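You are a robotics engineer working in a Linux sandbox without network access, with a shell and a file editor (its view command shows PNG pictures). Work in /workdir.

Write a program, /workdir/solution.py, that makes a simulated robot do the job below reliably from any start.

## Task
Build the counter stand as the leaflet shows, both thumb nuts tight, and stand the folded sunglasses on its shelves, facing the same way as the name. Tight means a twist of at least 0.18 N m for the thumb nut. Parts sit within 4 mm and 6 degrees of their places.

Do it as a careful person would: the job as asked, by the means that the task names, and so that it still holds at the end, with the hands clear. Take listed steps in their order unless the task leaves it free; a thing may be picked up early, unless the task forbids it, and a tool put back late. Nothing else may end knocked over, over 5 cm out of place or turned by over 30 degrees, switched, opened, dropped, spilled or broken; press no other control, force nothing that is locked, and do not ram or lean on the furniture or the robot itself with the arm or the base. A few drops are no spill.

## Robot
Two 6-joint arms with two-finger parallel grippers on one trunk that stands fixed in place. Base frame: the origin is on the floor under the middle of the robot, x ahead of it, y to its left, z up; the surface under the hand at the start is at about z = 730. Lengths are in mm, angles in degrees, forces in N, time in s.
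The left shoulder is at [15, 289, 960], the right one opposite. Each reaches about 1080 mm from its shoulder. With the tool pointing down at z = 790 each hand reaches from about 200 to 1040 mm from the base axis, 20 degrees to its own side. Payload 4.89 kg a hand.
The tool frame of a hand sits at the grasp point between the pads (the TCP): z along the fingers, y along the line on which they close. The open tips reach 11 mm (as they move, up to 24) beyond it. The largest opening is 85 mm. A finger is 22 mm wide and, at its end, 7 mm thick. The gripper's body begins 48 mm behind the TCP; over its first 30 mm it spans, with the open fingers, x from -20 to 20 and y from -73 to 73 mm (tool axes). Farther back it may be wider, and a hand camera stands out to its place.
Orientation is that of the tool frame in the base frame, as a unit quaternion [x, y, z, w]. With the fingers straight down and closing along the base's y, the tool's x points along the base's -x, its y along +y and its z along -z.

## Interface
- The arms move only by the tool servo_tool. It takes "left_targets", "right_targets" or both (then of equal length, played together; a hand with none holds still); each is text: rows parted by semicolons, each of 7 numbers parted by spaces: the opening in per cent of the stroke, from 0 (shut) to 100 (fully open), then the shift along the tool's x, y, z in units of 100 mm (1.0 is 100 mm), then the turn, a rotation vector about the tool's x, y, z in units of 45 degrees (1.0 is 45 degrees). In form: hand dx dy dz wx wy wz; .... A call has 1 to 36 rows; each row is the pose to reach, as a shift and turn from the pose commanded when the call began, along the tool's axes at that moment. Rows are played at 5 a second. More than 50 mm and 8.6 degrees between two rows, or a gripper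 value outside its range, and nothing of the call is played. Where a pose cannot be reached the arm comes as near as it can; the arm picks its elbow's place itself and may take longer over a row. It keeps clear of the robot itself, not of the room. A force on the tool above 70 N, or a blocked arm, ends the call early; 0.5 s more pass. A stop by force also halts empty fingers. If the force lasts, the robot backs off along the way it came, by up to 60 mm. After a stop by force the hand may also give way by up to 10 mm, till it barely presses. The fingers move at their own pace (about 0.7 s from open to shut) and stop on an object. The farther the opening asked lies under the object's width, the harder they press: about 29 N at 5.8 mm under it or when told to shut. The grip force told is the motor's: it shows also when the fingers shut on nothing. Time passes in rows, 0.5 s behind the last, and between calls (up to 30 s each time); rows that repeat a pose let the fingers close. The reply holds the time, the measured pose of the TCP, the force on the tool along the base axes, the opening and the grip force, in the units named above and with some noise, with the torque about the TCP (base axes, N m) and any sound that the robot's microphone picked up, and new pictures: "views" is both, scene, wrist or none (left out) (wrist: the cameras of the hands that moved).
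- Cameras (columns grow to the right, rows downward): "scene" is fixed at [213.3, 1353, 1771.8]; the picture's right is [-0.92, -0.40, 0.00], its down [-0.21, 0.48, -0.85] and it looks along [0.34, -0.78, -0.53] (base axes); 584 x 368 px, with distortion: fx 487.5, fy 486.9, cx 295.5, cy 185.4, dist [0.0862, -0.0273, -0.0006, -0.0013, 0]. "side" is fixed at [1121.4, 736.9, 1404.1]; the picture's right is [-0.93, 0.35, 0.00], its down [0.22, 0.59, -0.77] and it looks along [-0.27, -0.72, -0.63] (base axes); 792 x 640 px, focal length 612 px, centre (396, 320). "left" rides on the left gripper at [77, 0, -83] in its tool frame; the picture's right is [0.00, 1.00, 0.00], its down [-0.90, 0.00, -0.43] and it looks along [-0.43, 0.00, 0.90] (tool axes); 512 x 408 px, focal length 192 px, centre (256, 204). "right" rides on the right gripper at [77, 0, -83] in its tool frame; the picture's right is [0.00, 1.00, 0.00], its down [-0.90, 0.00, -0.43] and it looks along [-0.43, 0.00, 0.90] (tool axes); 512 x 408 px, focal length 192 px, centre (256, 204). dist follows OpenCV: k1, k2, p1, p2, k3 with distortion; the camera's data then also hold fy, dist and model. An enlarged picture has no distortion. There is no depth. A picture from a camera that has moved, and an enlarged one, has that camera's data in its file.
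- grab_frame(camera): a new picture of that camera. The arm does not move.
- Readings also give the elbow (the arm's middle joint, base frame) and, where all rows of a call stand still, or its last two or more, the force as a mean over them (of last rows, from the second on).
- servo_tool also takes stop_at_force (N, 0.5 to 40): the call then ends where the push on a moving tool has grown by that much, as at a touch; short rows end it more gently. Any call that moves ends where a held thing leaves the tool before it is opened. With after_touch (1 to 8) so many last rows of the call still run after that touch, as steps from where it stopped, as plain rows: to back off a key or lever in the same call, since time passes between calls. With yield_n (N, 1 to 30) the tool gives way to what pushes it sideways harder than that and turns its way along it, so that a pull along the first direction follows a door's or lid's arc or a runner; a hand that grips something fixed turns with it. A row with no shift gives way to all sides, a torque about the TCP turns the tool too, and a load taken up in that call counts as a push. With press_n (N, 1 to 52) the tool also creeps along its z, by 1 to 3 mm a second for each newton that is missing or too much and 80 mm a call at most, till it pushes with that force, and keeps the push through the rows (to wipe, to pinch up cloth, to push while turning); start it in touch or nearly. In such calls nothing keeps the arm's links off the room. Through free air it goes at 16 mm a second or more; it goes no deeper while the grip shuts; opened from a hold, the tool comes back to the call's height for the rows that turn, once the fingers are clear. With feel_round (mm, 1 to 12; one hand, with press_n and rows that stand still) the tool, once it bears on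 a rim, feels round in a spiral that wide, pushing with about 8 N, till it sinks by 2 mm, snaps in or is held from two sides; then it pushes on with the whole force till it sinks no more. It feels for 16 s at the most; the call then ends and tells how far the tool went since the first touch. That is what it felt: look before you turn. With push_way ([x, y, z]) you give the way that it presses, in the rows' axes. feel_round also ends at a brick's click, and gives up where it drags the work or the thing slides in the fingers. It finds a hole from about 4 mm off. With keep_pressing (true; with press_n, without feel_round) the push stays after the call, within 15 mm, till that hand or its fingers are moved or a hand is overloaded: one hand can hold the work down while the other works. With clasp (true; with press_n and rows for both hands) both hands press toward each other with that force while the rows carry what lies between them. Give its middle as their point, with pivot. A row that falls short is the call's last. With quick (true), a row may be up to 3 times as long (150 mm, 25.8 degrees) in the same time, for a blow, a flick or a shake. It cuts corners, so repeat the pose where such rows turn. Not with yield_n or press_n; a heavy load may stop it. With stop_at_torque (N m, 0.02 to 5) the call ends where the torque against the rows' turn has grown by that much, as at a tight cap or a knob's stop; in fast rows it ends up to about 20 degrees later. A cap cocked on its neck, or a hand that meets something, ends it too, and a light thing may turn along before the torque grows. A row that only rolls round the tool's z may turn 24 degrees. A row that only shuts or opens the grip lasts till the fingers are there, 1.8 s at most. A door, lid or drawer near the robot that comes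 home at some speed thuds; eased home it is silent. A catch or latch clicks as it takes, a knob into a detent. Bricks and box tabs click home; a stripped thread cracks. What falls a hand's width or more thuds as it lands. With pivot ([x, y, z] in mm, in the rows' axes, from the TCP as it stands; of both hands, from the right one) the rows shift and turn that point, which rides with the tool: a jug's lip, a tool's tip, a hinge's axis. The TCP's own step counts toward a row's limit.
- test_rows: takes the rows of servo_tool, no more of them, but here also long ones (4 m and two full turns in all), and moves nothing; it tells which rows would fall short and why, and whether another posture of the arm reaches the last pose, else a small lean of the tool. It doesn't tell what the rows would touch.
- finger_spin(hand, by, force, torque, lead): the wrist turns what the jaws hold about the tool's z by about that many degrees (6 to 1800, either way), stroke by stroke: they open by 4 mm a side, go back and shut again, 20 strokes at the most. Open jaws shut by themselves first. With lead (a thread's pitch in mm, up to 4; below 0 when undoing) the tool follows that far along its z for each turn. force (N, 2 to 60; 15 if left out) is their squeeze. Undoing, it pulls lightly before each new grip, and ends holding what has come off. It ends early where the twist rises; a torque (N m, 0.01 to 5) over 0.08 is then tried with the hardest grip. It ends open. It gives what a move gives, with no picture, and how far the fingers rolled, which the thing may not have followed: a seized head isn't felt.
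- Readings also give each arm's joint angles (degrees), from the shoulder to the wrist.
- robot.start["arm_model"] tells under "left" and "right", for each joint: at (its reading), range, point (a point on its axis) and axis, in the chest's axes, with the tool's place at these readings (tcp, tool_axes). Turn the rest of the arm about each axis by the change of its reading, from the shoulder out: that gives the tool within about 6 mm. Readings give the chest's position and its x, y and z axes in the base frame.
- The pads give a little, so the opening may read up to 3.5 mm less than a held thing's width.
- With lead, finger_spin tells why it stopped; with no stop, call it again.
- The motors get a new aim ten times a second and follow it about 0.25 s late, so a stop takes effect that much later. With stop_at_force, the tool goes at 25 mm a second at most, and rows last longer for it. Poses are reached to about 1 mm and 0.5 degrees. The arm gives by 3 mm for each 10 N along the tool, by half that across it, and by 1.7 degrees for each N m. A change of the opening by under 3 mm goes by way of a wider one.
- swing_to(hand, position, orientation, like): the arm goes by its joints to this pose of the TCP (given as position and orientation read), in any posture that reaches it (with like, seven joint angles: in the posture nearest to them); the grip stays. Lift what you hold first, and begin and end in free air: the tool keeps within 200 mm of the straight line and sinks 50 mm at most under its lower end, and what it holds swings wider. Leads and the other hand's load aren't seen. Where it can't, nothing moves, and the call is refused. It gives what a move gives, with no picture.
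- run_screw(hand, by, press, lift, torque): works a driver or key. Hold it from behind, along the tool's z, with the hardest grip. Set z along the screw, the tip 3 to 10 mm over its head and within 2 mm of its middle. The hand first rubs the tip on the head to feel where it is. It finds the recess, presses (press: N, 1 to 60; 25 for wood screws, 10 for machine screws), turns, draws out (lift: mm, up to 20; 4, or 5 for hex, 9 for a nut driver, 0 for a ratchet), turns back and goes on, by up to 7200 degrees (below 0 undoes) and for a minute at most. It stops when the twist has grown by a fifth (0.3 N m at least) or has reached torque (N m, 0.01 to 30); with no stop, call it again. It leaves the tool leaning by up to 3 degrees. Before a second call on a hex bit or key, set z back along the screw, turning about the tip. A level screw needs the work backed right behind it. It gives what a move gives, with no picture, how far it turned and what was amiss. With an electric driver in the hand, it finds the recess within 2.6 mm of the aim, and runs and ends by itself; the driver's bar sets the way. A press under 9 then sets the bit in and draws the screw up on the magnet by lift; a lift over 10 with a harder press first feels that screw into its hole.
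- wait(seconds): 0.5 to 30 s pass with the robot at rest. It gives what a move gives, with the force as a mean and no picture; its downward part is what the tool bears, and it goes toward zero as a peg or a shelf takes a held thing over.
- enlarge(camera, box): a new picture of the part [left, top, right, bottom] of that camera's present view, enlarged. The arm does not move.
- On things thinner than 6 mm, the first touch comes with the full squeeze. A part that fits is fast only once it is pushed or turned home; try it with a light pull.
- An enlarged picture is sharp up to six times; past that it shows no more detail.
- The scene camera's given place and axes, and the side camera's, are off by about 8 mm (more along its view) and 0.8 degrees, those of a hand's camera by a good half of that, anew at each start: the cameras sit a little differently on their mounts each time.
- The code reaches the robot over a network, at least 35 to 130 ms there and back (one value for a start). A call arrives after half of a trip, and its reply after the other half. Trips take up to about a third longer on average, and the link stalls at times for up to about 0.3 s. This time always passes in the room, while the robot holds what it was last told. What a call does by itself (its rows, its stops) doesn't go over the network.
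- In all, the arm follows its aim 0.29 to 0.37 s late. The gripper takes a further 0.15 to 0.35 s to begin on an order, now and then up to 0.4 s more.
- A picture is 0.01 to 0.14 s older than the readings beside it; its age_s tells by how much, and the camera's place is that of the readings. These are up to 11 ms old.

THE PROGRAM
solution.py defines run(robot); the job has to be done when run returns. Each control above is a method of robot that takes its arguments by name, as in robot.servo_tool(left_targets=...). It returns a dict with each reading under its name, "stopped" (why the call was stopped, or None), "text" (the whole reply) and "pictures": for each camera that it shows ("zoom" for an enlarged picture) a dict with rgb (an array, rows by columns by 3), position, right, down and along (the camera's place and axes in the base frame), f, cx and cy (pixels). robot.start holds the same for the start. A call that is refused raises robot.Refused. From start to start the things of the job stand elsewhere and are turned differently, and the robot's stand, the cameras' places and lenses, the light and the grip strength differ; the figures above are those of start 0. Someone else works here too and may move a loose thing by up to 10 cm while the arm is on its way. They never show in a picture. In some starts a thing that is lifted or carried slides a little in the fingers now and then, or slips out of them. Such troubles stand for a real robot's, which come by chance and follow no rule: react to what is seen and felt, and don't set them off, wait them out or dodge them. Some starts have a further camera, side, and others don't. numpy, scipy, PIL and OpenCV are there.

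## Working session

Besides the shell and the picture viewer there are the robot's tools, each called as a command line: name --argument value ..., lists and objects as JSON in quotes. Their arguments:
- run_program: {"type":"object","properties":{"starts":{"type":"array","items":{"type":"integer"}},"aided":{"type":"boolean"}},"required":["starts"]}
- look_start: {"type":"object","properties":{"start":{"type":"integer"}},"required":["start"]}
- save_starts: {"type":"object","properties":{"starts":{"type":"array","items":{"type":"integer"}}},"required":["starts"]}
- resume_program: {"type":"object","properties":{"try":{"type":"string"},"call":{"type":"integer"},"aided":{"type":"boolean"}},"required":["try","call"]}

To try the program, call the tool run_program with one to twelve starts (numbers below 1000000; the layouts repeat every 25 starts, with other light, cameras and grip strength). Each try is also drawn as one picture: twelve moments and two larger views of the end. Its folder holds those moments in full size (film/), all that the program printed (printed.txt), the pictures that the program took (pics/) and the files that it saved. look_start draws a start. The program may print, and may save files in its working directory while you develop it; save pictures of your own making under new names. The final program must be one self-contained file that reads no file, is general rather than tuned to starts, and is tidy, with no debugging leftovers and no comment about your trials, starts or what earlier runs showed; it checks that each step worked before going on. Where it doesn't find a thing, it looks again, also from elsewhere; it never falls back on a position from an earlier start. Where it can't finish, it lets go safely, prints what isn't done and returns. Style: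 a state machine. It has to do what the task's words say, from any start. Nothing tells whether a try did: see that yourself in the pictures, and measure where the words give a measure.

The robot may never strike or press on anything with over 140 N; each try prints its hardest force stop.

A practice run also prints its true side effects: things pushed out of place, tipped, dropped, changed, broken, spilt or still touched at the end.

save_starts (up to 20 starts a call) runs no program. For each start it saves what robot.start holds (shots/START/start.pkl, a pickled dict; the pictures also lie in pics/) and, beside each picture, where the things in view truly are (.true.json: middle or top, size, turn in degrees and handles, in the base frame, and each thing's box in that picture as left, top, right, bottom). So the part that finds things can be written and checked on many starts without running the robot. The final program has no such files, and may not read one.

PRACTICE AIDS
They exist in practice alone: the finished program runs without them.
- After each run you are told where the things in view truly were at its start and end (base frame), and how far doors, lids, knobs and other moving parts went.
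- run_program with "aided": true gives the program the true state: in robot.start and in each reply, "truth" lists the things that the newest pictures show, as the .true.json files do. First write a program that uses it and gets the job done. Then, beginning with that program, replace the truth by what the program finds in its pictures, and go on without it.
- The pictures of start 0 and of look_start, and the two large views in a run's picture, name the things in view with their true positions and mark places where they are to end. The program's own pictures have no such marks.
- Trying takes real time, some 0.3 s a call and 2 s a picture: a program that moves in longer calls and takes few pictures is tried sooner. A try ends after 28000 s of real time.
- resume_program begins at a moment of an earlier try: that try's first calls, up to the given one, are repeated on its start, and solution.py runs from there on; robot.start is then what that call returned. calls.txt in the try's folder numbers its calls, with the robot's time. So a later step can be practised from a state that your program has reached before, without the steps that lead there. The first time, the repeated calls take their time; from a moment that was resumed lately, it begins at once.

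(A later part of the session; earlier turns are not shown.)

```bash
cd /workdir; grep -v temple summ.txt | sed -n '120,400p' | sed -e 's/\.0//g' | cut -c1-110 | grep -v -e upright -e 'short maple' -e 'drilled'
```

```text
   long maple post [730, 189, 814] [18, 18, 156] -95 0 [736, 892]
   mirror panel [887, 221, 801] [117, 4, 130] -95 3 [736, 866]
   name board [1031, -134, 746] [160, 28, 32] 23 0 [730, 762]
   sample sunglasses [649, -166, 751] [143, 6, 43] -110 0 [730, 773]
   sample sunglasses [706, 23, 752] [143, 6, 44] -79 0 [730, 774]
   small shelf [778, -412, 740] [158, 66, 20] 69 0 [730, 750]
   small shelf [944, -342, 740] [158, 66, 20] 66 0 [730, 750]
   thumb nut [731, -259, 738] [28, 28, 16] 134 0 [730, 746]
   thumb nut [741, -92, 738] [28, 28, 16] 70 0 [730, 746]
== start 9 L [515.3, 220.5, 1073.8] R [661.4, -371.4, 1057.2] chest [0, -0.1, 960] ['scene', 'right', 'left', 
   concrete foot [852, -65, 748] [340, 140, 36] 91 0 [730, 766]
   long maple post [790, 178, 814] [18, 18, 156] -75 0 [736, 892]
   mirror panel [927, 261, 801] [117, 4, 130] -75 3 [736, 866]
   name board [1049, -80, 746] [160, 28, 32] -92 0 [730, 762]
   sample sunglasses [686, -263, 751] [143, 6, 43] -87 0 [730, 773]
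   sample sunglasses [710, 33, 752] [143, 6, 44] -83 0 [730, 774]
   small shelf [873, -409, 740] [158, 66, 20] -37 0 [730, 750]
   small shelf [1023, -221, 740] [158, 66, 20] 174 0 [730, 750]
   thumb nut [652, -428, 738] [28, 28, 16] -132 0 [730, 746]
   thumb nut [744, -205, 738] [28, 28, 16] 153 0 [730, 746]
== start 10 L [669.3, 340.7, 1026.4] R [667.4, -326.7, 1029.6] chest [0.1, -0.1, 959.9] ['scene', 'right', 'le
   concrete foot [811, -24, 748] [340, 140, 36] -81 0 [730, 766]
   long maple post [785, 232, 814] [18, 18, 156] -72 0 [736, 892]
   mirror panel [916, 323, 801] [117, 4, 130] -72 3 [736, 866]
   name board [1038, -386, 746] [160, 28, 32] -107 0 [730, 762]
   sample sunglasses [653, -101, 751] [143, 6, 43] -75 0 [730, 773]
   sample sunglasses [669, 80, 752] [143, 6, 44] -77 0 [730, 774]
   small shelf [881, -360, 740] [158, 66, 20] 148 0 [730, 750]
   small shelf [981, -71, 740] [158, 66, 20] 106 0 [730, 750]
   thumb nut [704, -343, 738] [28, 28, 16] 154 0 [730, 746]
   thumb nut [755, -263, 738] [28, 28, 16] -9 0 [730, 746]
== start 11 L [525.2, 195.9, 1078.8] R [555.8, -255.5, 988.1] chest [0.1, 0, 960.2] ['scene', 'right', 'left',
   concrete foot [812, -32, 748] [340, 140, 36] -83 0 [730, 766]
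   long maple post [664, 292, 814] [18, 18, 156] -105 0 [736, 892]
   mirror panel [824, 297, 801] [117, 4, 130] -105 3 [736, 866]
   name board [984, -288, 746] [160, 28, 32] 8 0 [730, 762]
   sample sunglasses [646, 100, 752] [143, 6, 44] -93 0 [730, 774]
   sample sunglasses [692, -139, 751] [143, 6, 43] -100 0 [730, 773]
   small shelf [849, -434, 740] [158, 66, 20] 8 0 [730, 750]
   small shelf [1049, -76, 740] [158, 66, 20] -138 0 [730, 750]
   thumb nut [630, -72, 738] [28, 28, 16] -176 0 [730, 746]
   thumb nut [642, -304, 738] [28, 28, 16] 52 0 [730, 746]
== start 12 L [674.8, 291.9, 1075.1] R [638.7, -216.8, 1055] chest [-0.1, -0, 959.9] ['scene', 'right', 'left'
   concrete foot [846, 35, 748] [340, 140, 36] -89 0 [730, 766]
   long maple post [732, 275, 814] [18, 18, 156] -70 0 [736, 892]
   mirror panel [861, 370, 801] [117, 4, 130] -70 3 [736, 866]
   name board [1103, -280, 746] [160, 28, 32] -56 0 [730, 762]
   sample sunglasses [636, -98, 751] [143, 6, 43] -94 0 [730, 773]
   sample sunglasses [697, 101, 752] [143, 6, 44] -110 0 [730, 774]
   small shelf [751, -281, 740] [158, 66, 20] 71 0 [730, 750]
   small shelf [938, -301, 740] [158, 66, 20] -96 0 [730, 750]
   thumb nut [640, -319, 738] [28, 28, 16] -57 0 [730, 746]
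   thumb nut [866, -365, 738] [28, 28, 16] 95 0 [730, 746]
== start 13 L [415, 583.3, 992.1] R [644.9, -296.3, 1087.3] chest [-0, -0.1, 959.9] ['scene', 'right', 'left',
   concrete foot [852, -59, 748] [340, 140, 36] -91 0 [730, 766]
   long maple post [802, 179, 814] [18, 18, 156] -67 0 [736, 892]
   mirror panel [926, 279, 801] [117, 4, 130] -67 3 [736, 866]
   name board [1037, -149, 746] [160, 28, 32] 72 0 [730, 762]
   sample sunglasses [664, -154, 751] [143, 6, 43] -103 0 [730, 773]
   sample sunglasses [714, -53, 752] [143, 6, 44] -86 0 [730, 774]
   small shelf [748, -479, 740] [158, 66, 20] -5 0 [730, 750]
   small shelf [1050, -390, 740] [158, 66, 20] -111 0 [730, 750]
   thumb nut [723, -366, 738] [28, 28, 16] 132 0 [730, 746]
   thumb nut [840, -333, 738] [28, 28, 16] -179 0 [730, 746]
== start 14 L [587, 259.9, 1054.2] R [561.6, -262, 1030.4] chest [0, -0.1, 959.9] ['scene', 'right', 'left', '
   concrete foot [836, -34, 748] [340, 140, 36] 80 0 [730, 766]
   long maple post [788, 207, 814] [18, 18, 156] -73 0 [736, 892]
   mirror panel [922, 294, 801] [117, 4, 130] -73 3 [736, 866]
   name board [1032, -299, 746] [160, 28, 32] -85 0 [730, 762]
   sample sunglasses [664, 87, 752] [143, 6, 44] -80 0 [730, 774]
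   sample sunglasses [706, -146, 751] [143, 6, 43] -85 0 [730, 773]
   small shelf [778, -378, 740] [158, 66, 20] -107 0 [730, 750]
   small shelf [1021, -56, 740] [158, 66, 20] -60 0 [730, 750]
   thumb nut [682, -440, 738] [28, 28, 16] -27 0 [730, 746]
   thumb nut [916, -264, 738] [28, 28, 16] 154 0 [730, 746]
== start 15 L [634.9, 207.1, 1036.4] R [608.5, -247.5, 1010.2] chest [-0.1, -0, 960] ['scene', 'right', 'left'
   concrete foot [893, -100, 748] [340, 140, 36] -78 0 [730, 766]
   long maple post [692, 199, 814] [18, 18, 156] -93 0 [736, 892]
   mirror panel [848, 235, 801] [117, 4, 130] -93 3 [736, 866]
   name board [1099, -220, 746] [160, 28, 32] -156 0 [730, 762]
   sample sunglasses [678, -145, 751] [143, 6, 43] -130 0 [730, 773]
   sample sunglasses [733, 62, 752] [143, 6, 44] -77 0 [730, 774]
   small shelf [765, -440, 740] [158, 66, 20] -58 0 [730, 750]
   small shelf [951, -414, 740] [158, 66, 20] -105 0 [730, 750]
   thumb nut [673, -311, 738] [28, 28, 16] 138 0 [730, 746]
   thumb nut [725, -268, 738] [28, 28, 16] -16 0 [730, 746]
== start 16 L [600.6, 214.3, 1080.8] R [650.8, -229.9, 1019.8] chest [-0.1, -0.1, 959.8] ['scene', 'right', 'l
   concrete foot [822, 32, 748] [340, 140, 36] -101 0 [730, 766]
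   long maple post [730, 332, 814] [18, 18, 156] -107 0 [736, 892]
   mirror panel [890, 331, 801] [117, 4, 130] -107 3 [736, 866]
   name board [1022, -82, 746] [160, 28, 32] -64 0 [730, 762]
   sample sunglasses [658, 61, 752] [143, 6, 44] -59 0 [730, 774]
   sample sunglasses [675, -116, 751] [143, 6, 43] -77 0 [730, 773]
   small shelf [824, -283, 740] [158, 66, 20] -86 0 [730, 750]
   small shelf [1040, -257, 740] [158, 66, 20] -19 0 [730, 750]
   thumb nut [673, -244, 738] [28, 28, 16] 36 0 [730, 746]
   thumb nut [883, -437, 738] [28, 28, 16] -110 0 [730, 746]
== start 17 L [567.9, 185.7, 1010.5] R [634.8, -364.6, 1033.9] chest [-0.1, -0.2, 959.9] ['scene', 'right', 'l
   concrete foot [938, -152, 748] [340, 140, 36] 177 0 [730, 766]
   long maple post [798, 19, 814] [18, 18, 156] -64 0 [736, 892]
   mirror panel [916, 127, 801] [117, 4, 130] -64 3 [736, 866]
   name board [1078, -375, 746] [160, 28, 32] -90 0 [730, 762]
   sample sunglasses [644, -11, 752] [143, 6, 44] -102 0 [730, 774]
   sample sunglasses [679, -246, 751] [143, 6, 43] -81 0 [730, 773]
   small shelf [790, -474, 740] [158, 66, 20] 90 0 [730, 750]
   small shelf [941, -404, 740] [158, 66, 20] -77 0 [730, 750]
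   thumb nut [708, -497, 738] [28, 28, 16] -26 0 [730, 746]
   thumb nut [728, -201, 738] [28, 28, 16] 39 0 [730, 746]
== start 18 L [408, 580.1, 1107.6] R [563.3, -344.4, 1032.6] chest [0, 0.1, 960.4] ['scene', 'right', 'left', 
   concrete foot [865, -101, 748] [340, 140, 36] -94 0 [730, 766]
   long maple post [803, 215, 814] [18, 18, 156] -98 0 [736, 892]
   mirror panel [961, 237, 801] [117, 4, 130] -98 3 [736, 866]
   name board [1023, -403, 746] [160, 28, 32] -127 0 [730, 762]
   sample sunglasses [654, -237, 751] [143, 6, 43] -80 0 [730, 773]
   sample sunglasses [681, 18, 752] [143, 6, 44] -85 0 [730, 774]
   small shelf [759, -548, 740] [158, 66, 20] -101 0 [730, 750]
   small shelf [1068, -219, 740] [158, 66, 20] -5 0 [730, 750]
   thumb nut [721, -304, 738] [28, 28, 16] 9 0 [730, 746]
   thumb nut [731, -75, 738] [28, 28, 16] 55 0 [730, 746]
== start 19 L [396.7, 617.5, 1023.3] R [536.4, -162.8, 1063.9] chest [-0.1, -0.1, 960] ['scene', 'right', 'lef
   concrete foot [825, 22, 748] [340, 140, 36] -92 0 [730, 766]
   long maple post [682, 340, 814] [18, 18, 156] -114 0 [736, 892]
   mirror panel [840, 318, 801] [117, 4, 130] -114 3 [736, 866]
   name board [921, -334, 746] [160, 28, 32] 127 0 [730, 762]
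   sample sunglasses [669, -126, 751] [143, 6, 43] -127 0 [730, 773]
   sample sunglasses [699, 84, 752] [143, 6, 44] -97 0 [730, 774]
   small shelf [1002, -97, 740] [158, 66, 20] 12 0 [730, 750]
   small shelf [1047, -292, 740] [158, 66, 20] 90 0 [730, 750]
   thumb nut [640, 147, 738] [28, 28, 16] -128 0 [730, 746]
   thumb nut [788, -266, 738] [28, 28, 16] -108 0 [730, 746]
== start 20 L [624.5, 339.9, 1036.5] R [542.9, -265.9, 1007.1] chest [0.1, -0.1, 959.9] ['scene', 'right', 'le
   concrete foot [842, -26, 748] [340, 140, 36] -92 0 [730, 766]
   long maple post [724, 264, 814] [18, 18, 156] -63 0 [736, 892]
   mirror panel [842, 373, 801] [117, 4, 130] -63 3 [736, 866]
   name board [1009, -194, 746] [160, 28, 32] 124 0 [730, 762]
   sample sunglasses [635, 68, 752] [143, 6, 44] -88 0 [730, 774]
   sample sunglasses [677, -12, 751] [143, 6, 43] -84 0 [730, 773]
   small shelf [777, -383, 740] [158, 66, 20] 78 0 [730, 750]
   small shelf [1003, -6, 740] [158, 66, 20] 88 0 [730, 750]
   thumb nut [649, -266, 738] [28, 28, 16] 174 0 [730, 746]
   thumb nut [734, 21, 738] [28, 28, 16] 91 0 [730, 746]
== start 21 L [525, 195.9, 1031.2] R [592.6, -295.4, 1084.3] chest [0.1, 0.1, 960.1] ['scene', 'right', 'left'
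   concrete foot [859, -79, 748] [340, 140, 36] -92 0 [730, 766]
   long maple post [802, 195, 814] [18, 18, 156] -78 0 [736, 892]
   mirror panel [944, 270, 801] [117, 4, 130] -78 3 [736, 866]
   name board [800, -534, 746] [160, 28, 32] -44 0 [730, 762]
   sample sunglasses [671, -4, 752] [143, 6, 44] -76 0 [730, 774]
   sample sunglasses [742, -313, 751] [143, 6, 43] -95 0 [730, 773]
   small shelf [858, -347, 740] [158, 66, 20] 93 0 [730, 750]
   small shelf [1051, -166, 740] [158, 66, 20] 14 0 [730, 750]
   thumb nut [681, -314, 738] [28, 28, 16] 48 0 [730, 746]
   thumb nut [749, -181, 738] [28, 28, 16] 154 0 [730, 746]
== start 22 L [407.7, 573.9, 1101.4] R [507.5, -237.9, 1086.7] chest [0.1, 0, 960.2] ['scene', 'right', 'left'
   concrete foot [827, -128, 748] [340, 140, 36] 89 0 [730, 766]
   long maple post [803, 236, 814] [18, 18, 156] -128 0 [736, 892]
   mirror panel [952, 177, 801] [117, 4, 130] -128 3 [736, 866]
   name board [968, -367, 746] [160, 28, 32] -90 0 [730, 762]
   sample sunglasses [695, -146, 751] [143, 6, 43] -117 0 [730, 773]
   sample sunglasses [715, 58, 752] [143, 6, 44] -101 0 [730, 774]
   small shelf [871, -409, 740] [158, 66, 20] -100 0 [730, 750]
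   small shelf [1095, -220, 740] [158, 66, 20] 84 0 [730, 750]
   thumb nut [637, 4, 738] [28, 28, 16] -44 0 [730, 746]
   thumb nut [676, -422, 738] [28, 28, 16] -108 0 [730, 746]
== start 23 L [551.6, 99.1, 1086.3] R [497.5, -344.4, 1031.1] chest [-0, 0, 960] ['scene', 'right', 'left', 's
   concrete foot [833, -170, 748] [340, 140, 36] -95 0 [730, 766]
   long maple post [772, 86, 814] [18, 18, 156] -87 0 [736, 892]
   mirror panel [922, 140, 801] [117, 4, 130] -87 3 [736, 866]
   name board [1044, -300, 746] [160, 28, 32] 177 0 [730, 762]
   sample sunglasses [679, -42, 752] [143, 6, 44] -122 0 [730, 774]
   sample sunglasses [710, -282, 751] [143, 6, 43] -83 0 [730, 773]
   small shelf [692, -604, 740] [158, 66, 20] 84 0 [730, 750]
   small shelf [760, -449, 740] [158, 66, 20] -14 0 [730, 750]
   thumb nut [642, -252, 738] [28, 28, 16] -82 0 [730, 746]
   thumb nut [1002, -523, 738] [28, 28, 16] 41 0 [730, 746]
== start 24 L [418.3, 583.6, 1008.7] R [582.2, -280.8, 1007.7] chest [-0.1, -0, 960.2] ['scene', 'right', 'lef
   concrete foot [811, -22, 748] [340, 140, 36] -82 0 [730, 766]
   long maple post [784, 261, 814] [18, 18, 156] -101 0 [736, 892]
   mirror panel [944, 275, 801] [117, 4, 130] -101 3 [736, 866]
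   name board [1099, -254, 746] [160, 28, 32] 78 0 [730, 762]
   sample sunglasses [678, -158, 751] [143, 6, 43] -92 0 [730, 773]
   sample sunglasses [683, 18, 752] [143, 6, 44] -94 0 [730, 774]
   small shelf [786, -334, 740] [158, 66, 20] -101 0 [730, 750]
   small shelf [923, -363, 740] [158, 66, 20] -77 0 [730, 750]
   thumb nut [633, 2, 738] [28, 28, 16] 44 0 [730, 746]
   thumb nut [648, -479, 738] [28, 28, 16] -93 0 [730, 746]
```

look_start --start 4

```text
t: 0.0
left_position: [554.0, 86.2, 1076.5]
left_orientation: [0.0, 1.0, 0.0, 0.0]
left_force: [-0.2, 0.4, 0.0]
left_torque: [0.04, 0.0, 0.0]
left_gripper_width: 85.3
left_finger_force: 0.0
left_joint angles: [21.1, 12.6, 0.0, 85.6, 98.2, 90.0, 21.1]
left_elbow: [145.3, 377.5, 1373.4]
right_position: [539.2, -305.1, 1028.9]
right_orientation: [0.0, 1.0, 0.0, 0.0]
right_force: [0.0, -0.7, 0.1]
right_torque: [0.02, 0.0, 0.0]
right_gripper_width: 85.2
right_finger_force: 0.0
right_joint angles: [-2.3, -0.1, 0.0, 107.0, 106.9, 90.0, -2.3]
right_elbow: [60.0, -413.3, 1387.2]
chest position: [-0.0, 0.1, 960.1]
chest axes: [[1.0, 0.0, 0.0], [0.0, 1.0, 0.0], [0.0, 0.0, 1.0]]
pictures: runs/003_start4/pics/000_scene.png, runs/003_start4/pics/000_right.png, runs/003_start4/pics/000_left.png, runs/003_start4/pics/000_side.png
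```

View /workdir/runs/003_start4/pics/000_side.png

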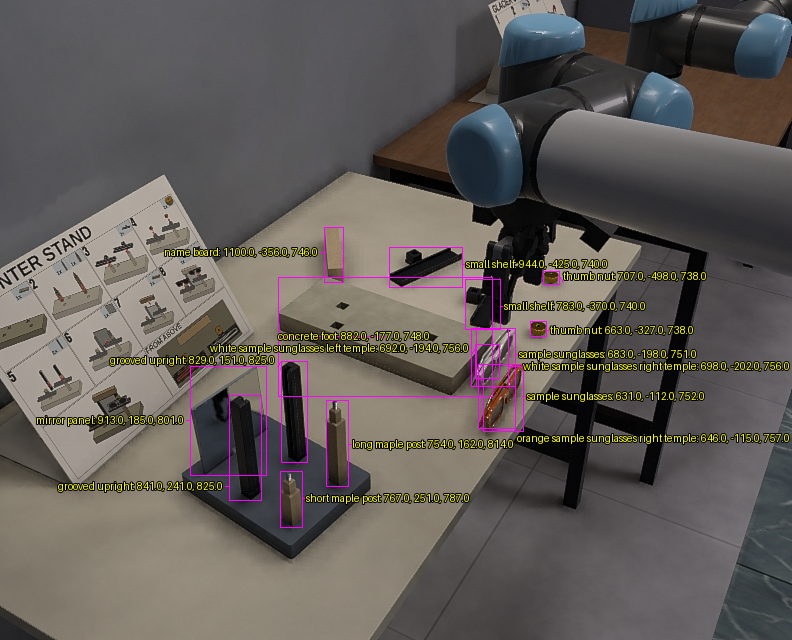

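```bash
cd /workdir; python3 -c "
import pickle, numpy as np, cv2
ims=[]
for s in range(25):
    st=pickle.load(open(f'shots/{s}/start.pkl','rb'))
    P=st['pictures']
    print(s,[(c,P[c]['rgb'].shape[:2],P[c]['f'],np.round(P[c]['position']).tolist()) for c in P if c in('scene','side','left')])
    ims.append(cv2.resize(P['scene']['rgb'],(584,368))[:,:,::-1])
cv2.imwrite('/tmp/m.png',np.vstack([np.hstack(ims[i*3:i*3+3]) for i in range(4)]))
"
```

```text
0 [('scene', (368, 584), 487.5, [213.0, 1353.0, 1772.0]), ('left', (408, 512), 191.8, [473.0, 110.0, 1090.0]), ('side', (640, 792), 611.6, [1121.0, 737.0, 1404.0])]
1 [('scene', (368, 584), 422.7, [658.0, 664.0, 1695.0]), ('left', (408, 512), 191.8, [520.0, 307.0, 1079.0]), ('side', (640, 792), 879.2, [192.0, 923.0, 2320.0])]
2 [('scene', (368, 584), 309.8, [804.0, -819.0, 1612.0]), ('left', (408, 512), 191.8, [500.0, 200.0, 1141.0]), ('side', (640, 792), 879.2, [349.0, -1288.0, 2134.0])]
3 [('scene', (368, 584), 451.8, [621.0, 632.0, 1561.0]), ('left', (408, 512), 191.8, [490.0, 215.0, 1090.0]), ('side', (640, 792), 879.2, [985.0, 1180.0, 2072.0])]
4 [('scene', (368, 584), 334.2, [587.0, -681.0, 1671.0]), ('left', (408, 512), 191.8, [477.0, 86.0, 1160.0]), ('side', (640, 792), 879.2, [268.0, 871.0, 1602.0])]
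5 [('scene', (368, 584), 487.5, [364.0, -1088.0, 1678.0]), ('left', (408, 512), 191.8, [490.0, 196.0, 1079.0]), ('side', (640, 792), 879.2, [1174.0, 791.0, 1677.0])]
6 [('scene', (368, 584), 340.1, [1107.0, -755.0, 1477.0]), ('left', (408, 512), 191.8, [540.0, 133.0, 1084.0]), ('side', (640, 792), 874.7, [466.0, -1088.0, 1638.0])]
7 [('scene', (368, 584), 487.5, [615.0, 547.0, 1716.0]), ('left', (408, 512), 191.8, [495.0, 269.0, 1142.0]), ('side', (640, 792), 672.6, [963.0, -884.0, 1418.0])]
8 [('scene', (368, 584), 487.5, [68.0, 1178.0, 1751.0]), ('left', (408, 512), 191.8, [518.0, 215.0, 1147.0]), ('side', (640, 792), 667.6, [970.0, 611.0, 1466.0])]
9 [('scene', (368, 584), 483.8, [683.0, 758.0, 1508.0]), ('left', (408, 512), 191.8, [438.0, 220.0, 1158.0]), ('side', (640, 792), 651.0, [861.0, -831.0, 1508.0])]
10 [('scene', (368, 584), 310.6, [971.0, -687.0, 1596.0]), ('left', (408, 512), 191.8, [593.0, 341.0, 1110.0]), ('side', (640, 792), 706.2, [549.0, 523.0, 1698.0])]
11 [('scene', (368, 584), 468.4, [535.0, 491.0, 1697.0]), ('left', (408, 512), 191.8, [448.0, 196.0, 1162.0]), ('side', (640, 792), 616.1, [993.0, -547.0, 1697.0])]
12 [('scene', (368, 584), 328.1, [918.0, -646.0, 1592.0]), ('left', (408, 512), 191.8, [598.0, 292.0, 1158.0]), ('side', (640, 792), 879.2, [67.0, -998.0, 2102.0])]
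13 [('scene', (368, 584), 487.5, [220.0, 590.0, 1688.0]), ('left', (408, 512), 191.8, [338.0, 584.0, 1076.0]), ('side', (640, 792), 879.2, [-153.0, 972.0, 2216.0])]
14 [('scene', (368, 584), 362.3, [515.0, -844.0, 1437.0]), ('left', (408, 512), 191.8, [510.0, 260.0, 1138.0]), ('side', (640, 792), 685.8, [656.0, 817.0, 1479.0])]
15 [('scene', (368, 584), 340.8, [1060.0, -608.0, 1670.0]), ('left', (408, 512), 191.8, [558.0, 207.0, 1120.0]), ('side', (640, 792), 879.2, [0.0, -1030.0, 2082.0])]
16 [('scene', (368, 584), 432.3, [520.0, 753.0, 1395.0]), ('left', (408, 512), 191.8, [523.0, 214.0, 1164.0]), ('side', (640, 792), 879.2, [322.0, 1365.0, 1780.0])]
17 [('scene', (368, 584), 311.9, [1026.0, 602.0, 1645.0]), ('left', (408, 512), 191.8, [491.0, 186.0, 1094.0]), ('side', (640, 792), 879.2, [-128.0, -981.0, 2176.0])]
18 [('scene', (368, 584), 487.5, [350.0, 727.0, 1714.0]), ('left', (408, 512), 191.8, [331.0, 580.0, 1191.0]), ('side', (640, 792), 879.2, [78.0, 1208.0, 2221.0])]
19 [('scene', (368, 584), 487.5, [186.0, 709.0, 2071.0]), ('left', (408, 512), 191.8, [319.0, 618.0, 1107.0]), ('side', (640, 792), 813.9, [482.0, -456.0, 1786.0])]
20 [('scene', (368, 584), 487.5, [-55.0, 902.0, 1576.0]), ('left', (408, 512), 191.8, [547.0, 340.0, 1120.0]), ('side', (640, 792), 645.1, [974.0, -758.0, 1556.0])]
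21 [('scene', (368, 584), 345.8, [542.0, -955.0, 1391.0]), ('left', (408, 512), 191.8, [448.0, 196.0, 1115.0]), ('side', (640, 792), 667.3, [474.0, 416.0, 1662.0])]
22 [('scene', (368, 584), 487.5, [486.0, 912.0, 1546.0]), ('left', (408, 512), 191.8, [331.0, 574.0, 1185.0]), ('side', (640, 792), 765.3, [335.0, -825.0, 1461.0])]
23 [('scene', (368, 584), 448.6, [726.0, 550.0, 1614.0]), ('left', (408, 512), 191.8, [474.0, 99.0, 1170.0]), ('side', (640, 792), 879.2, [-79.0, -1182.0, 2125.0])]
24 [('scene', (368, 584), 487.5, [434.0, 683.0, 1736.0]), ('left', (408, 512), 191.8, [342.0, 583.0, 1092.0]), ('side', (640, 792), 579.5, [1113.0, -594.0, 1736.0])]
```

View /tmp/m.png

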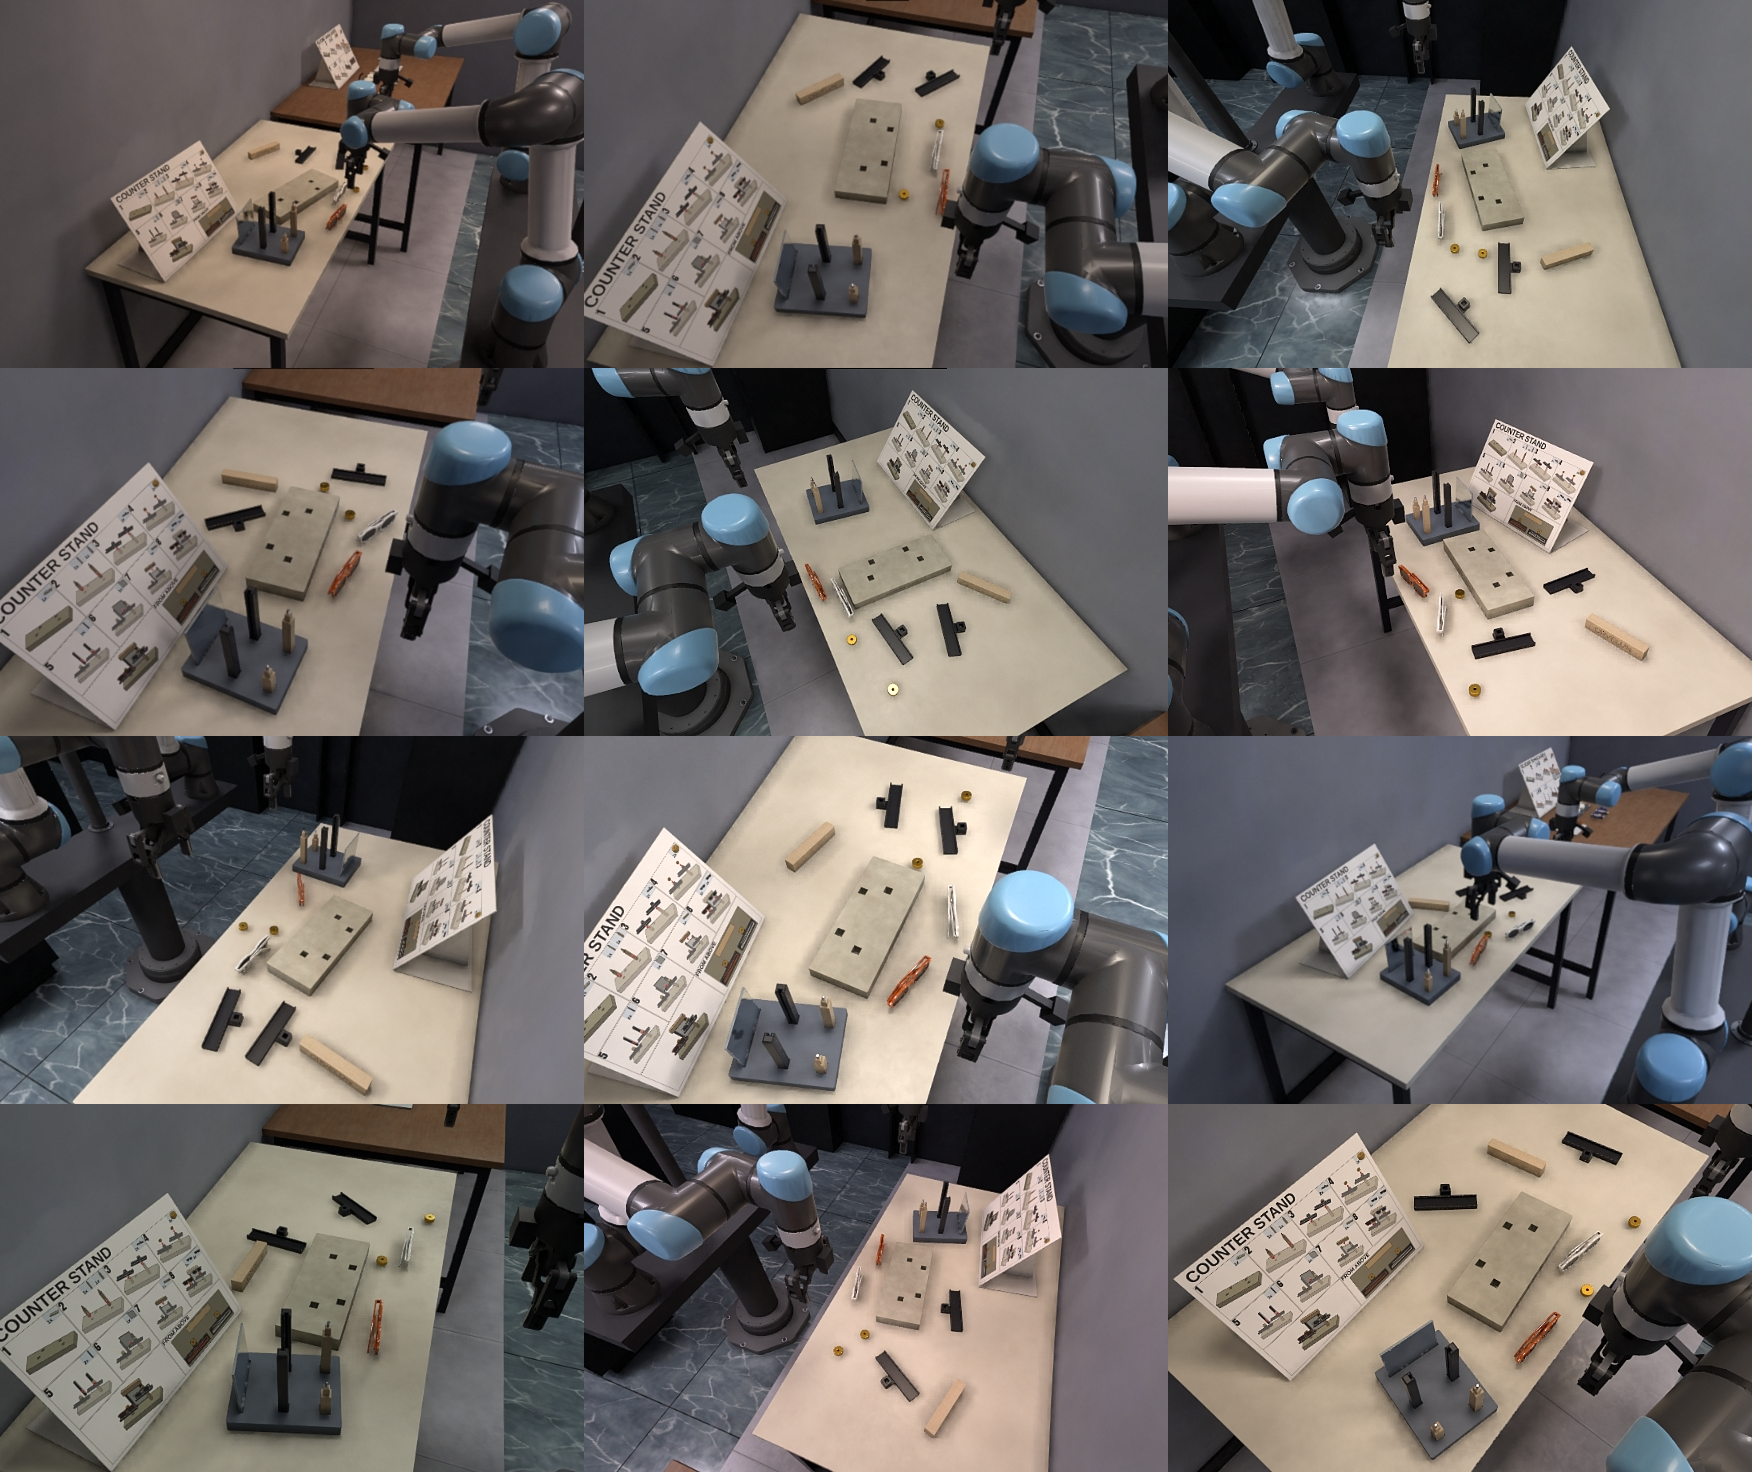

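```bash
mkdir -p /workdir/dev; cd /workdir; cat > solution.py <<'E'
import numpy as np, cv2
from scipy.spatial.transform import Rotation as Rot

def pose(r,h):
    return np.array(r[h+'_position']), Rot.from_quat(r[h+'_orientation']).as_matrix()

def run(robot):
    st=robot.start
    r=robot.enlarge(camera='side',box=[0,170,300,490])
    print(r['text'])
    z=r['pictures']['zoom']; print({k:(v.shape if k=='rgb' else v) for k,v in z.items()})
    r=robot.enlarge(camera='side',box=[100,170,260,330])
    z=r['pictures']['zoom']; print({k:(v.shape if k=='rgb' else v) for k,v in z.items()})
    r=robot.enlarge(camera='left',box=[156,104,356,304])
    z=r['pictures']['zoom']; print({k:(v.shape if k=='rgb' else v) for k,v in z.items()})
    r=robot.enlarge(camera='left',box=[0,0,512,408])
    z=r['pictures']['zoom']; print({k:(v.shape if k=='rgb' else v) for k,v in z.items()})
    r=robot.enlarge(camera='left',box=[200,200,240,230])
    z=r['pictures']['zoom']; print({k:(v.shape if k=='rgb' else v) for k,v in z.items()})
    r=robot.grab_frame(camera='scene')
    print(r.keys(), r['text'])
    r=robot.enlarge(camera='scene',box=[280,20,420,170])
    z=r['pictures']['zoom']; print({k:(v.shape if k=='rgb' else v) for k,v in z.items()})
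    print(dir(robot))
    r=robot.test_rows(left_targets='100 -3 1 0 0 0 0; 100 -6 1 0 0 0 0;100 -9 1 0 0 0 0')
    print(r)
E
```

```text
(no output)
```

run_program --starts '[4]'

```text
start 4: the program ran to its end; ended at 1 s after 8 calls; force stops 0; side effects: none; picture: runs/004_start4/film.png
truly, at the start (base frame, mm): concrete foot middle [882.0, -177.0, 748.0], turned -2.0 degrees; short maple post middle [767.0, 251.0, 787.0], turned -98.0 degrees; small shelf middle [783.0, -370.0, 740.0], turned -82.0 degrees; sample sunglasses middle [631.0, -112.0, 752.0], turned -88.0 degrees; long maple post middle [754.0, 162.0, 814.0], turned -98.0 degrees; small shelf middle [944.0, -425.0, 740.0], turned -109.0 degrees; sample sunglasses middle [683.0, -198.0, 751.0], turned -89.0 degrees; grooved upright middle [841.0, 241.0, 825.0], turned -98.0 degrees; grooved upright middle [829.0, 151.0, 825.0], turned 82.0 degrees; mirror panel middle [913.0, 185.0, 801.0], turned -98.0 degrees; name board middle [1100.0, -356.0, 746.0], turned 126.0 degrees; thumb nut middle [707.0, -498.0, 738.0], turned -26.0 degrees; thumb nut middle [663.0, -327.0, 738.0], turned -103.0 degrees; white sample sunglasses left temple middle [692.0, -194.0, 756.0], turned to 88.0 degrees (shut 88.0, open 0.0); white sample sunglasses right temple middle [698.0, -202.0, 756.0], turned to 87.6 degrees (shut 88.0, open 0.0); orange sample sunglasses right temple middle [646.0, -115.0, 757.0], turned to 87.6 degrees (shut 88.0, open 0.0)
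truly, at the end (base frame, mm): concrete foot middle [882.0, -177.0, 748.0], turned -2.0 degrees; short maple post middle [767.0, 251.0, 787.0], turned -98.0 degrees; small shelf middle [783.0, -370.0, 740.0], turned -82.0 degrees; sample sunglasses middle [631.0, -112.0, 752.0], turned -88.0 degrees; long maple post middle [754.0, 162.0, 814.0], turned -98.0 degrees; small shelf middle [944.0, -425.0, 740.0], turned -109.0 degrees; sample sunglasses middle [683.0, -198.0, 751.0], turned -89.0 degrees; grooved upright middle [841.0, 241.0, 825.0], turned -98.0 degrees; grooved upright middle [829.0, 151.0, 825.0], turned 82.0 degrees; mirror panel middle [913.0, 185.0, 801.0], turned -98.0 degrees; name board middle [1100.0, -356.0, 746.0], turned 126.0 degrees; thumb nut middle [707.0, -498.0, 738.0], turned -26.0 degrees; thumb nut middle [663.0, -327.0, 738.0], turned -103.0 degrees; white sample sunglasses left temple middle [692.0, -194.0, 756.0], turned to 88.0 degrees (shut 88.0, open 0.0); white sample sunglasses right temple middle [698.0, -202.0, 756.0], turned to 87.6 degrees (shut 88.0, open 0.0); orange sample sunglasses right temple middle [646.0, -115.0, 757.0], turned to 87.6 degrees (shut 88.0, open 0.0)
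truly, parts that move: white sample sunglasses left temple turns from 88 (shut) to 0 (open) degrees: 88 at the start, 88 to 88 on the way, 88 at the end; white sample sunglasses right temple turns from 88 (shut) to 0 (open) degrees: 87.6 at the start, 87.6 to 87.6 on the way, 87.6 at the end; orange sample sunglasses right temple turns from 88 (shut) to 0 (open) degrees: 87.6 at the start, 87.6 to 87.6 on the way, 87.6 at the end
sition': array([ 267.8,  871.4, 1602.1]), 'right': array([-0.8686, -0.4955,  0.    ]), 'down': array([-0.2799,  0.4907, -0.8251]), 'along': array([ 0.4089, -0.7167, -0.5649]), 'f': 1758.4, 'cx': 792.0, 'cy': 300.0, 'age_s': 0.046, 'rgb': (640, 792, 3)}
{'position': array([ 267.8,  871.4, 1602.1]), 'right': array([-0.8686, -0.4955,  0.    ]), 'down': array([-0.2799,  0.4907, -0.8251]), 'along': array([ 0.4089, -0.7167, -0.5649]), 'f': 3516.8, 'cx': 1260.0, 'cy': 600.0, 'age_s': 0.035, 'rgb': (640, 792, 3)}
{'position': array([ 477.2,   85.8, 1160. ]), 'right': array([ 9.e-04,  1.e+00, -6.e-04]), 'down': array([ 9.022e-01, -5.000e-04,  4.313e-01]), 'along': array([ 4.313e-01, -9.000e-04, -9.022e-01]), 'f': 391.4, 'cx': 256.0, 'cy': 204.0, 'age_s': 0.025, 'rgb': (408, 512, 3)}
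{'position': array([ 477.2,   85.8, 1160. ]), 'right': array([ 9.e-04,  1.e+00, -6.e-04]), 'down': array([ 9.023e-01, -5.000e-04,  4.312e-01]), 'along': array([ 4.312e-01, -8.000e-04, -9.023e-01]), 'f': 191.8, 'cx': 256.0, 'cy': 204.0, 'age_s': 0.038, 'rgb': (408, 512, 3)}
{'position': array([ 477.2,   85.8, 1160. ]), 'right': array([ 9.e-04,  1.e+00, -5.e-04]), 'down': array([ 9.023e-01, -6.000e-04,  4.312e-01]), 'along': array([ 4.312e-01, -8.000e-04, -9.023e-01]), 'f': 2455.7, 'cx': 716.8, 'cy': 63.2, 'age_s': 0.041, 'rgb': (408, 512, 3)}
dict_keys(['stopped', 'text', 'taken', 'pictures']) taken
{'position': array([ 586.9, -681.3, 1670.6]), 'right': array([ 0.8978, -0.4404,  0.    ]), 'down': array([-0.3625, -0.739 , -0.5679]), 'along': array([ 0.2501,  0.5098, -0.8231]), 'f': 845.4, 'cx': 155.6, 'cy': 410.5, 'age_s': 0.056, 'rgb': (372, 584, 3)}
['Refused', '__class__', '__delattr__', '__dict__', '__dir__', '__doc__', '__eq__', '__firstlineno__', '__format__', '__ge__', '__getattr__', '__getattribute__', '__getstate__', '__gt__', '__hash__', '__init__', '__init_subclass__', '__le__', '__lt__', '__module__', '__ne__', '__new__', '__reduce__', '__reduce_ex__', '__repr__', '__setattr__', '__sizeof__', '__static_attributes__', '__str__', '__subclasshook__', '__weakref__', '_answer', '_n', 'start']
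{'stopped': None, 'text': 'left hand would fall short: row 2, 3 (row 2: joint 3 at its end (1 is at the shoulder); short by 281.0 mm and 0.0 degrees; no clear posture reaches the last pose from here)', 'left hand would fall short': 'row 2, 3 (row 2: joint 3 at its end (1 is at the shoulder); short by 281.0 mm and 0.0 degrees; no clear posture reaches the last pose from here)', 'pictures': {}}
```

```bash
cd /workdir; ls -R runs/004_start4 | head -50; cat runs/004_start4/calls.txt; head -c 600 runs/004_start4/printed.txt
```

```text
runs/004_start4:
calls.txt
film
film.png
pics
printed.txt
solution.py

runs/004_start4/film:
00_0s.png
01_0s.png
02_0s.png
03_1s.png
04_1s.png
05_1s.png
06_1s.png
07_1s.png
08_1s.png
09_1s.png
10_1s.png
11_1s.png

runs/004_start4/pics:
000_left.json
000_left.png
000_right.json
000_right.png
000_scene.json
000_scene.png
000_side.json
000_side.png
001_zoom.json
001_zoom.png
002_zoom.json
002_zoom.png
003_zoom.json
003_zoom.png
004_zoom.json
004_zoom.png
005_zoom.json
005_zoom.png
006_scene.json
006_scene.png
007_zoom.json
007_zoom.png
1 0.1 s enlarge
2 0.2 s enlarge
3 0.3 s enlarge
4 0.4 s enlarge
5 0.5 s enlarge
6 0.5 s grab_frame
7 0.6 s enlarge
8 0.7 s test_rows
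2.00 times; it has an f, cx and cy of its own
{'position': array([ 267.8,  871.4, 1602.1]), 'right': array([-0.8686, -0.4955,  0.    ]), 'down': array([-0.2799,  0.4907, -0.8251]), 'along': array([ 0.4089, -0.7167, -0.5649]), 'f': 1758.4, 'cx': 792.0, 'cy': 300.0, 'age_s': 0.046, 'rgb': (640, 792, 3)}
{'position': array([ 267.8,  871.4, 1602.1]), 'right': array([-0.8686, -0.4955,  0.    ]), 'down': array([-0.2799,  0.4907, -0.8251]), 'along': array([ 0.4089, -0.7167, -0.5649]), 'f': 3516.8, 'cx': 1260.0, 'cy': 600.0, 'age_s': 0.035, 'rgb': (640, 792, 3)}
{'position': array([ 477.2,   85.8, 116
```

View /workdir/runs/004_start4/pics/001_zoom.png

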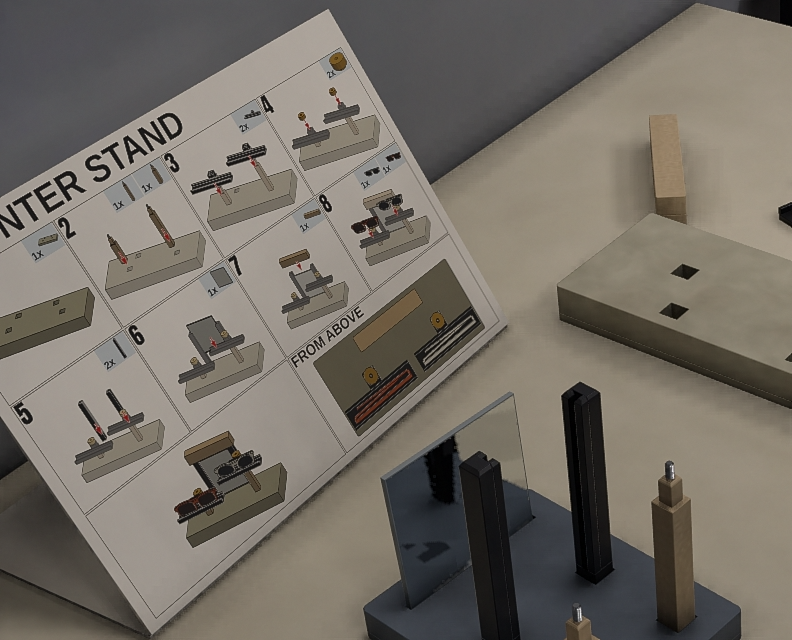

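View /workdir/runs/004_start4/pics/002_zoom.png

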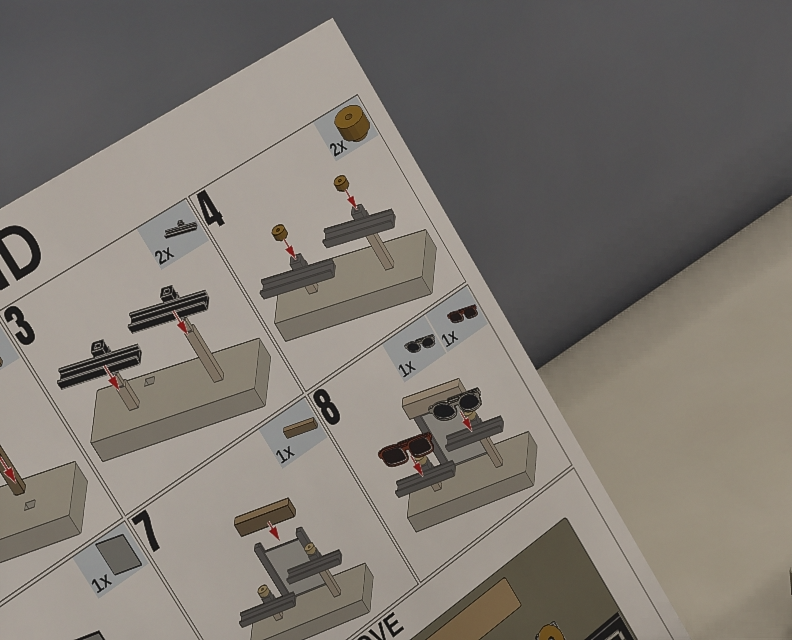

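```bash
cd /workdir/dev; cat > kin0.py <<'E'
import pickle, numpy as np
from scipy.spatial.transform import Rotation as Rot
np.set_printoptions(precision=2,suppress=True)
def fk(m,q):
    R=np.array(m['tool_axes']).T; p=np.array(m['tcp'],float)
    pts=[np.array(x,float) for x in m['point']]; ax=[np.array(x,float) for x in m['axis']]
    for i in range(6,-1,-1):
        if i==2: continue
        a=ax[i]/np.linalg.norm(ax[i]); Q=Rot.from_rotvec(a*np.radians(q[i]-m['at'][i])).as_matrix()
        o=pts[i].copy()
        p=o+Q@(p-o); R=Q@R
        for j in range(i+1,7): pts[j]=o+Q@(pts[j]-o); ax[j]=Q@ax[j]
    return p,R,pts,ax
for s in (0,13):
  st=pickle.load(open(f'../shots/{s}/start.pkl','rb'))
  for h in('left','right'):
    m=st['arm_model'][h]
    p,R,pts,ax=fk(m,[0,0,0,90,90,90,0]); print(h,p,R.T.round(3).tolist()); 
    for a,b in zip(pts,ax): print('  ',a,b)
E
python3 kin0.py
```

```text
left [552.05 285.99 182.99] [[-1.0, 0.0, -0.0], [0.0, 1.0, -0.0], [0.0, -0.0, -1.0]]
   [ 60. 420.   0.] [ 0.  0. -1.]
   [ 60.03 282.02   0.  ] [0. 1. 0.]
   [ 60.03 282.02   0.  ] [0. 0. 0.]
   [ 59.97 413.05 425.02] [0. 1. 0.]
   [451.96 413.   425.01] [-0. -1. -0.]
   [452.02 286.03 425.01] [ 1. -0.  0.]
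   [552.06 285.95 325.09] [-0.  0.  1.]
right [ 551.98 -286.04  182.89] [[-1.0, -0.0, 0.0], [0.0, 1.0, 0.0], [-0.0, 0.0, -1.0]]
   [  60. -420.    0.] [0. 0. 1.]
   [  59.98 -282.03    0.  ] [-0.  1.  0.]
   [  59.98 -282.03    0.  ] [0. 0. 0.]
   [  60.06 -412.99  424.99] [-0.  1. -0.]
   [ 452.08 -413.04  424.99] [ 0. -1.  0.]
   [ 452.   -286.05  424.99] [-1. -0.  0.]
   [ 551.99 -286.04  324.99] [-0.  0. -1.]
left [552.   285.99 182.88] [[-1.0, -0.0, 0.0], [-0.0, 1.0, -0.0], [-0.0, -0.0, -1.0]]
   [ 60. 420.   0.] [ 0.  0. -1.]
   [ 59.99 281.97   0.  ] [-0.  1.  0.]
   [ 59.99 281.97   0.  ] [0. 0. 0.]
   [ 60.04 412.96 424.98] [-0.  1. -0.]
   [451.98 413.02 425.  ] [ 0. -1.  0.]
   [452.06 286.02 425.  ] [ 1.  0. -0.]
   [552.03 286.   324.98] [0. 0. 1.]
right [ 551.96 -285.98  182.89] [[-1.0, -0.0, 0.0], [-0.0, 1.0, 0.0], [-0.0, 0.0, -1.0]]
   [  60. -420.    0.] [0. 0. 1.]
   [  59.97 -281.98    0.  ] [-0.  1.  0.]
   [  59.97 -281.98    0.  ] [0. 0. 0.]
   [  60.04 -412.97  425.05] [-0.  1. -0.]
   [ 452.02 -413.    425.  ] [ 0. -1. -0.]
   [ 451.99 -285.99  425.  ] [-1. -0.  0.]
   [ 551.98 -286.    324.99] [-0.  0. -1.]
```

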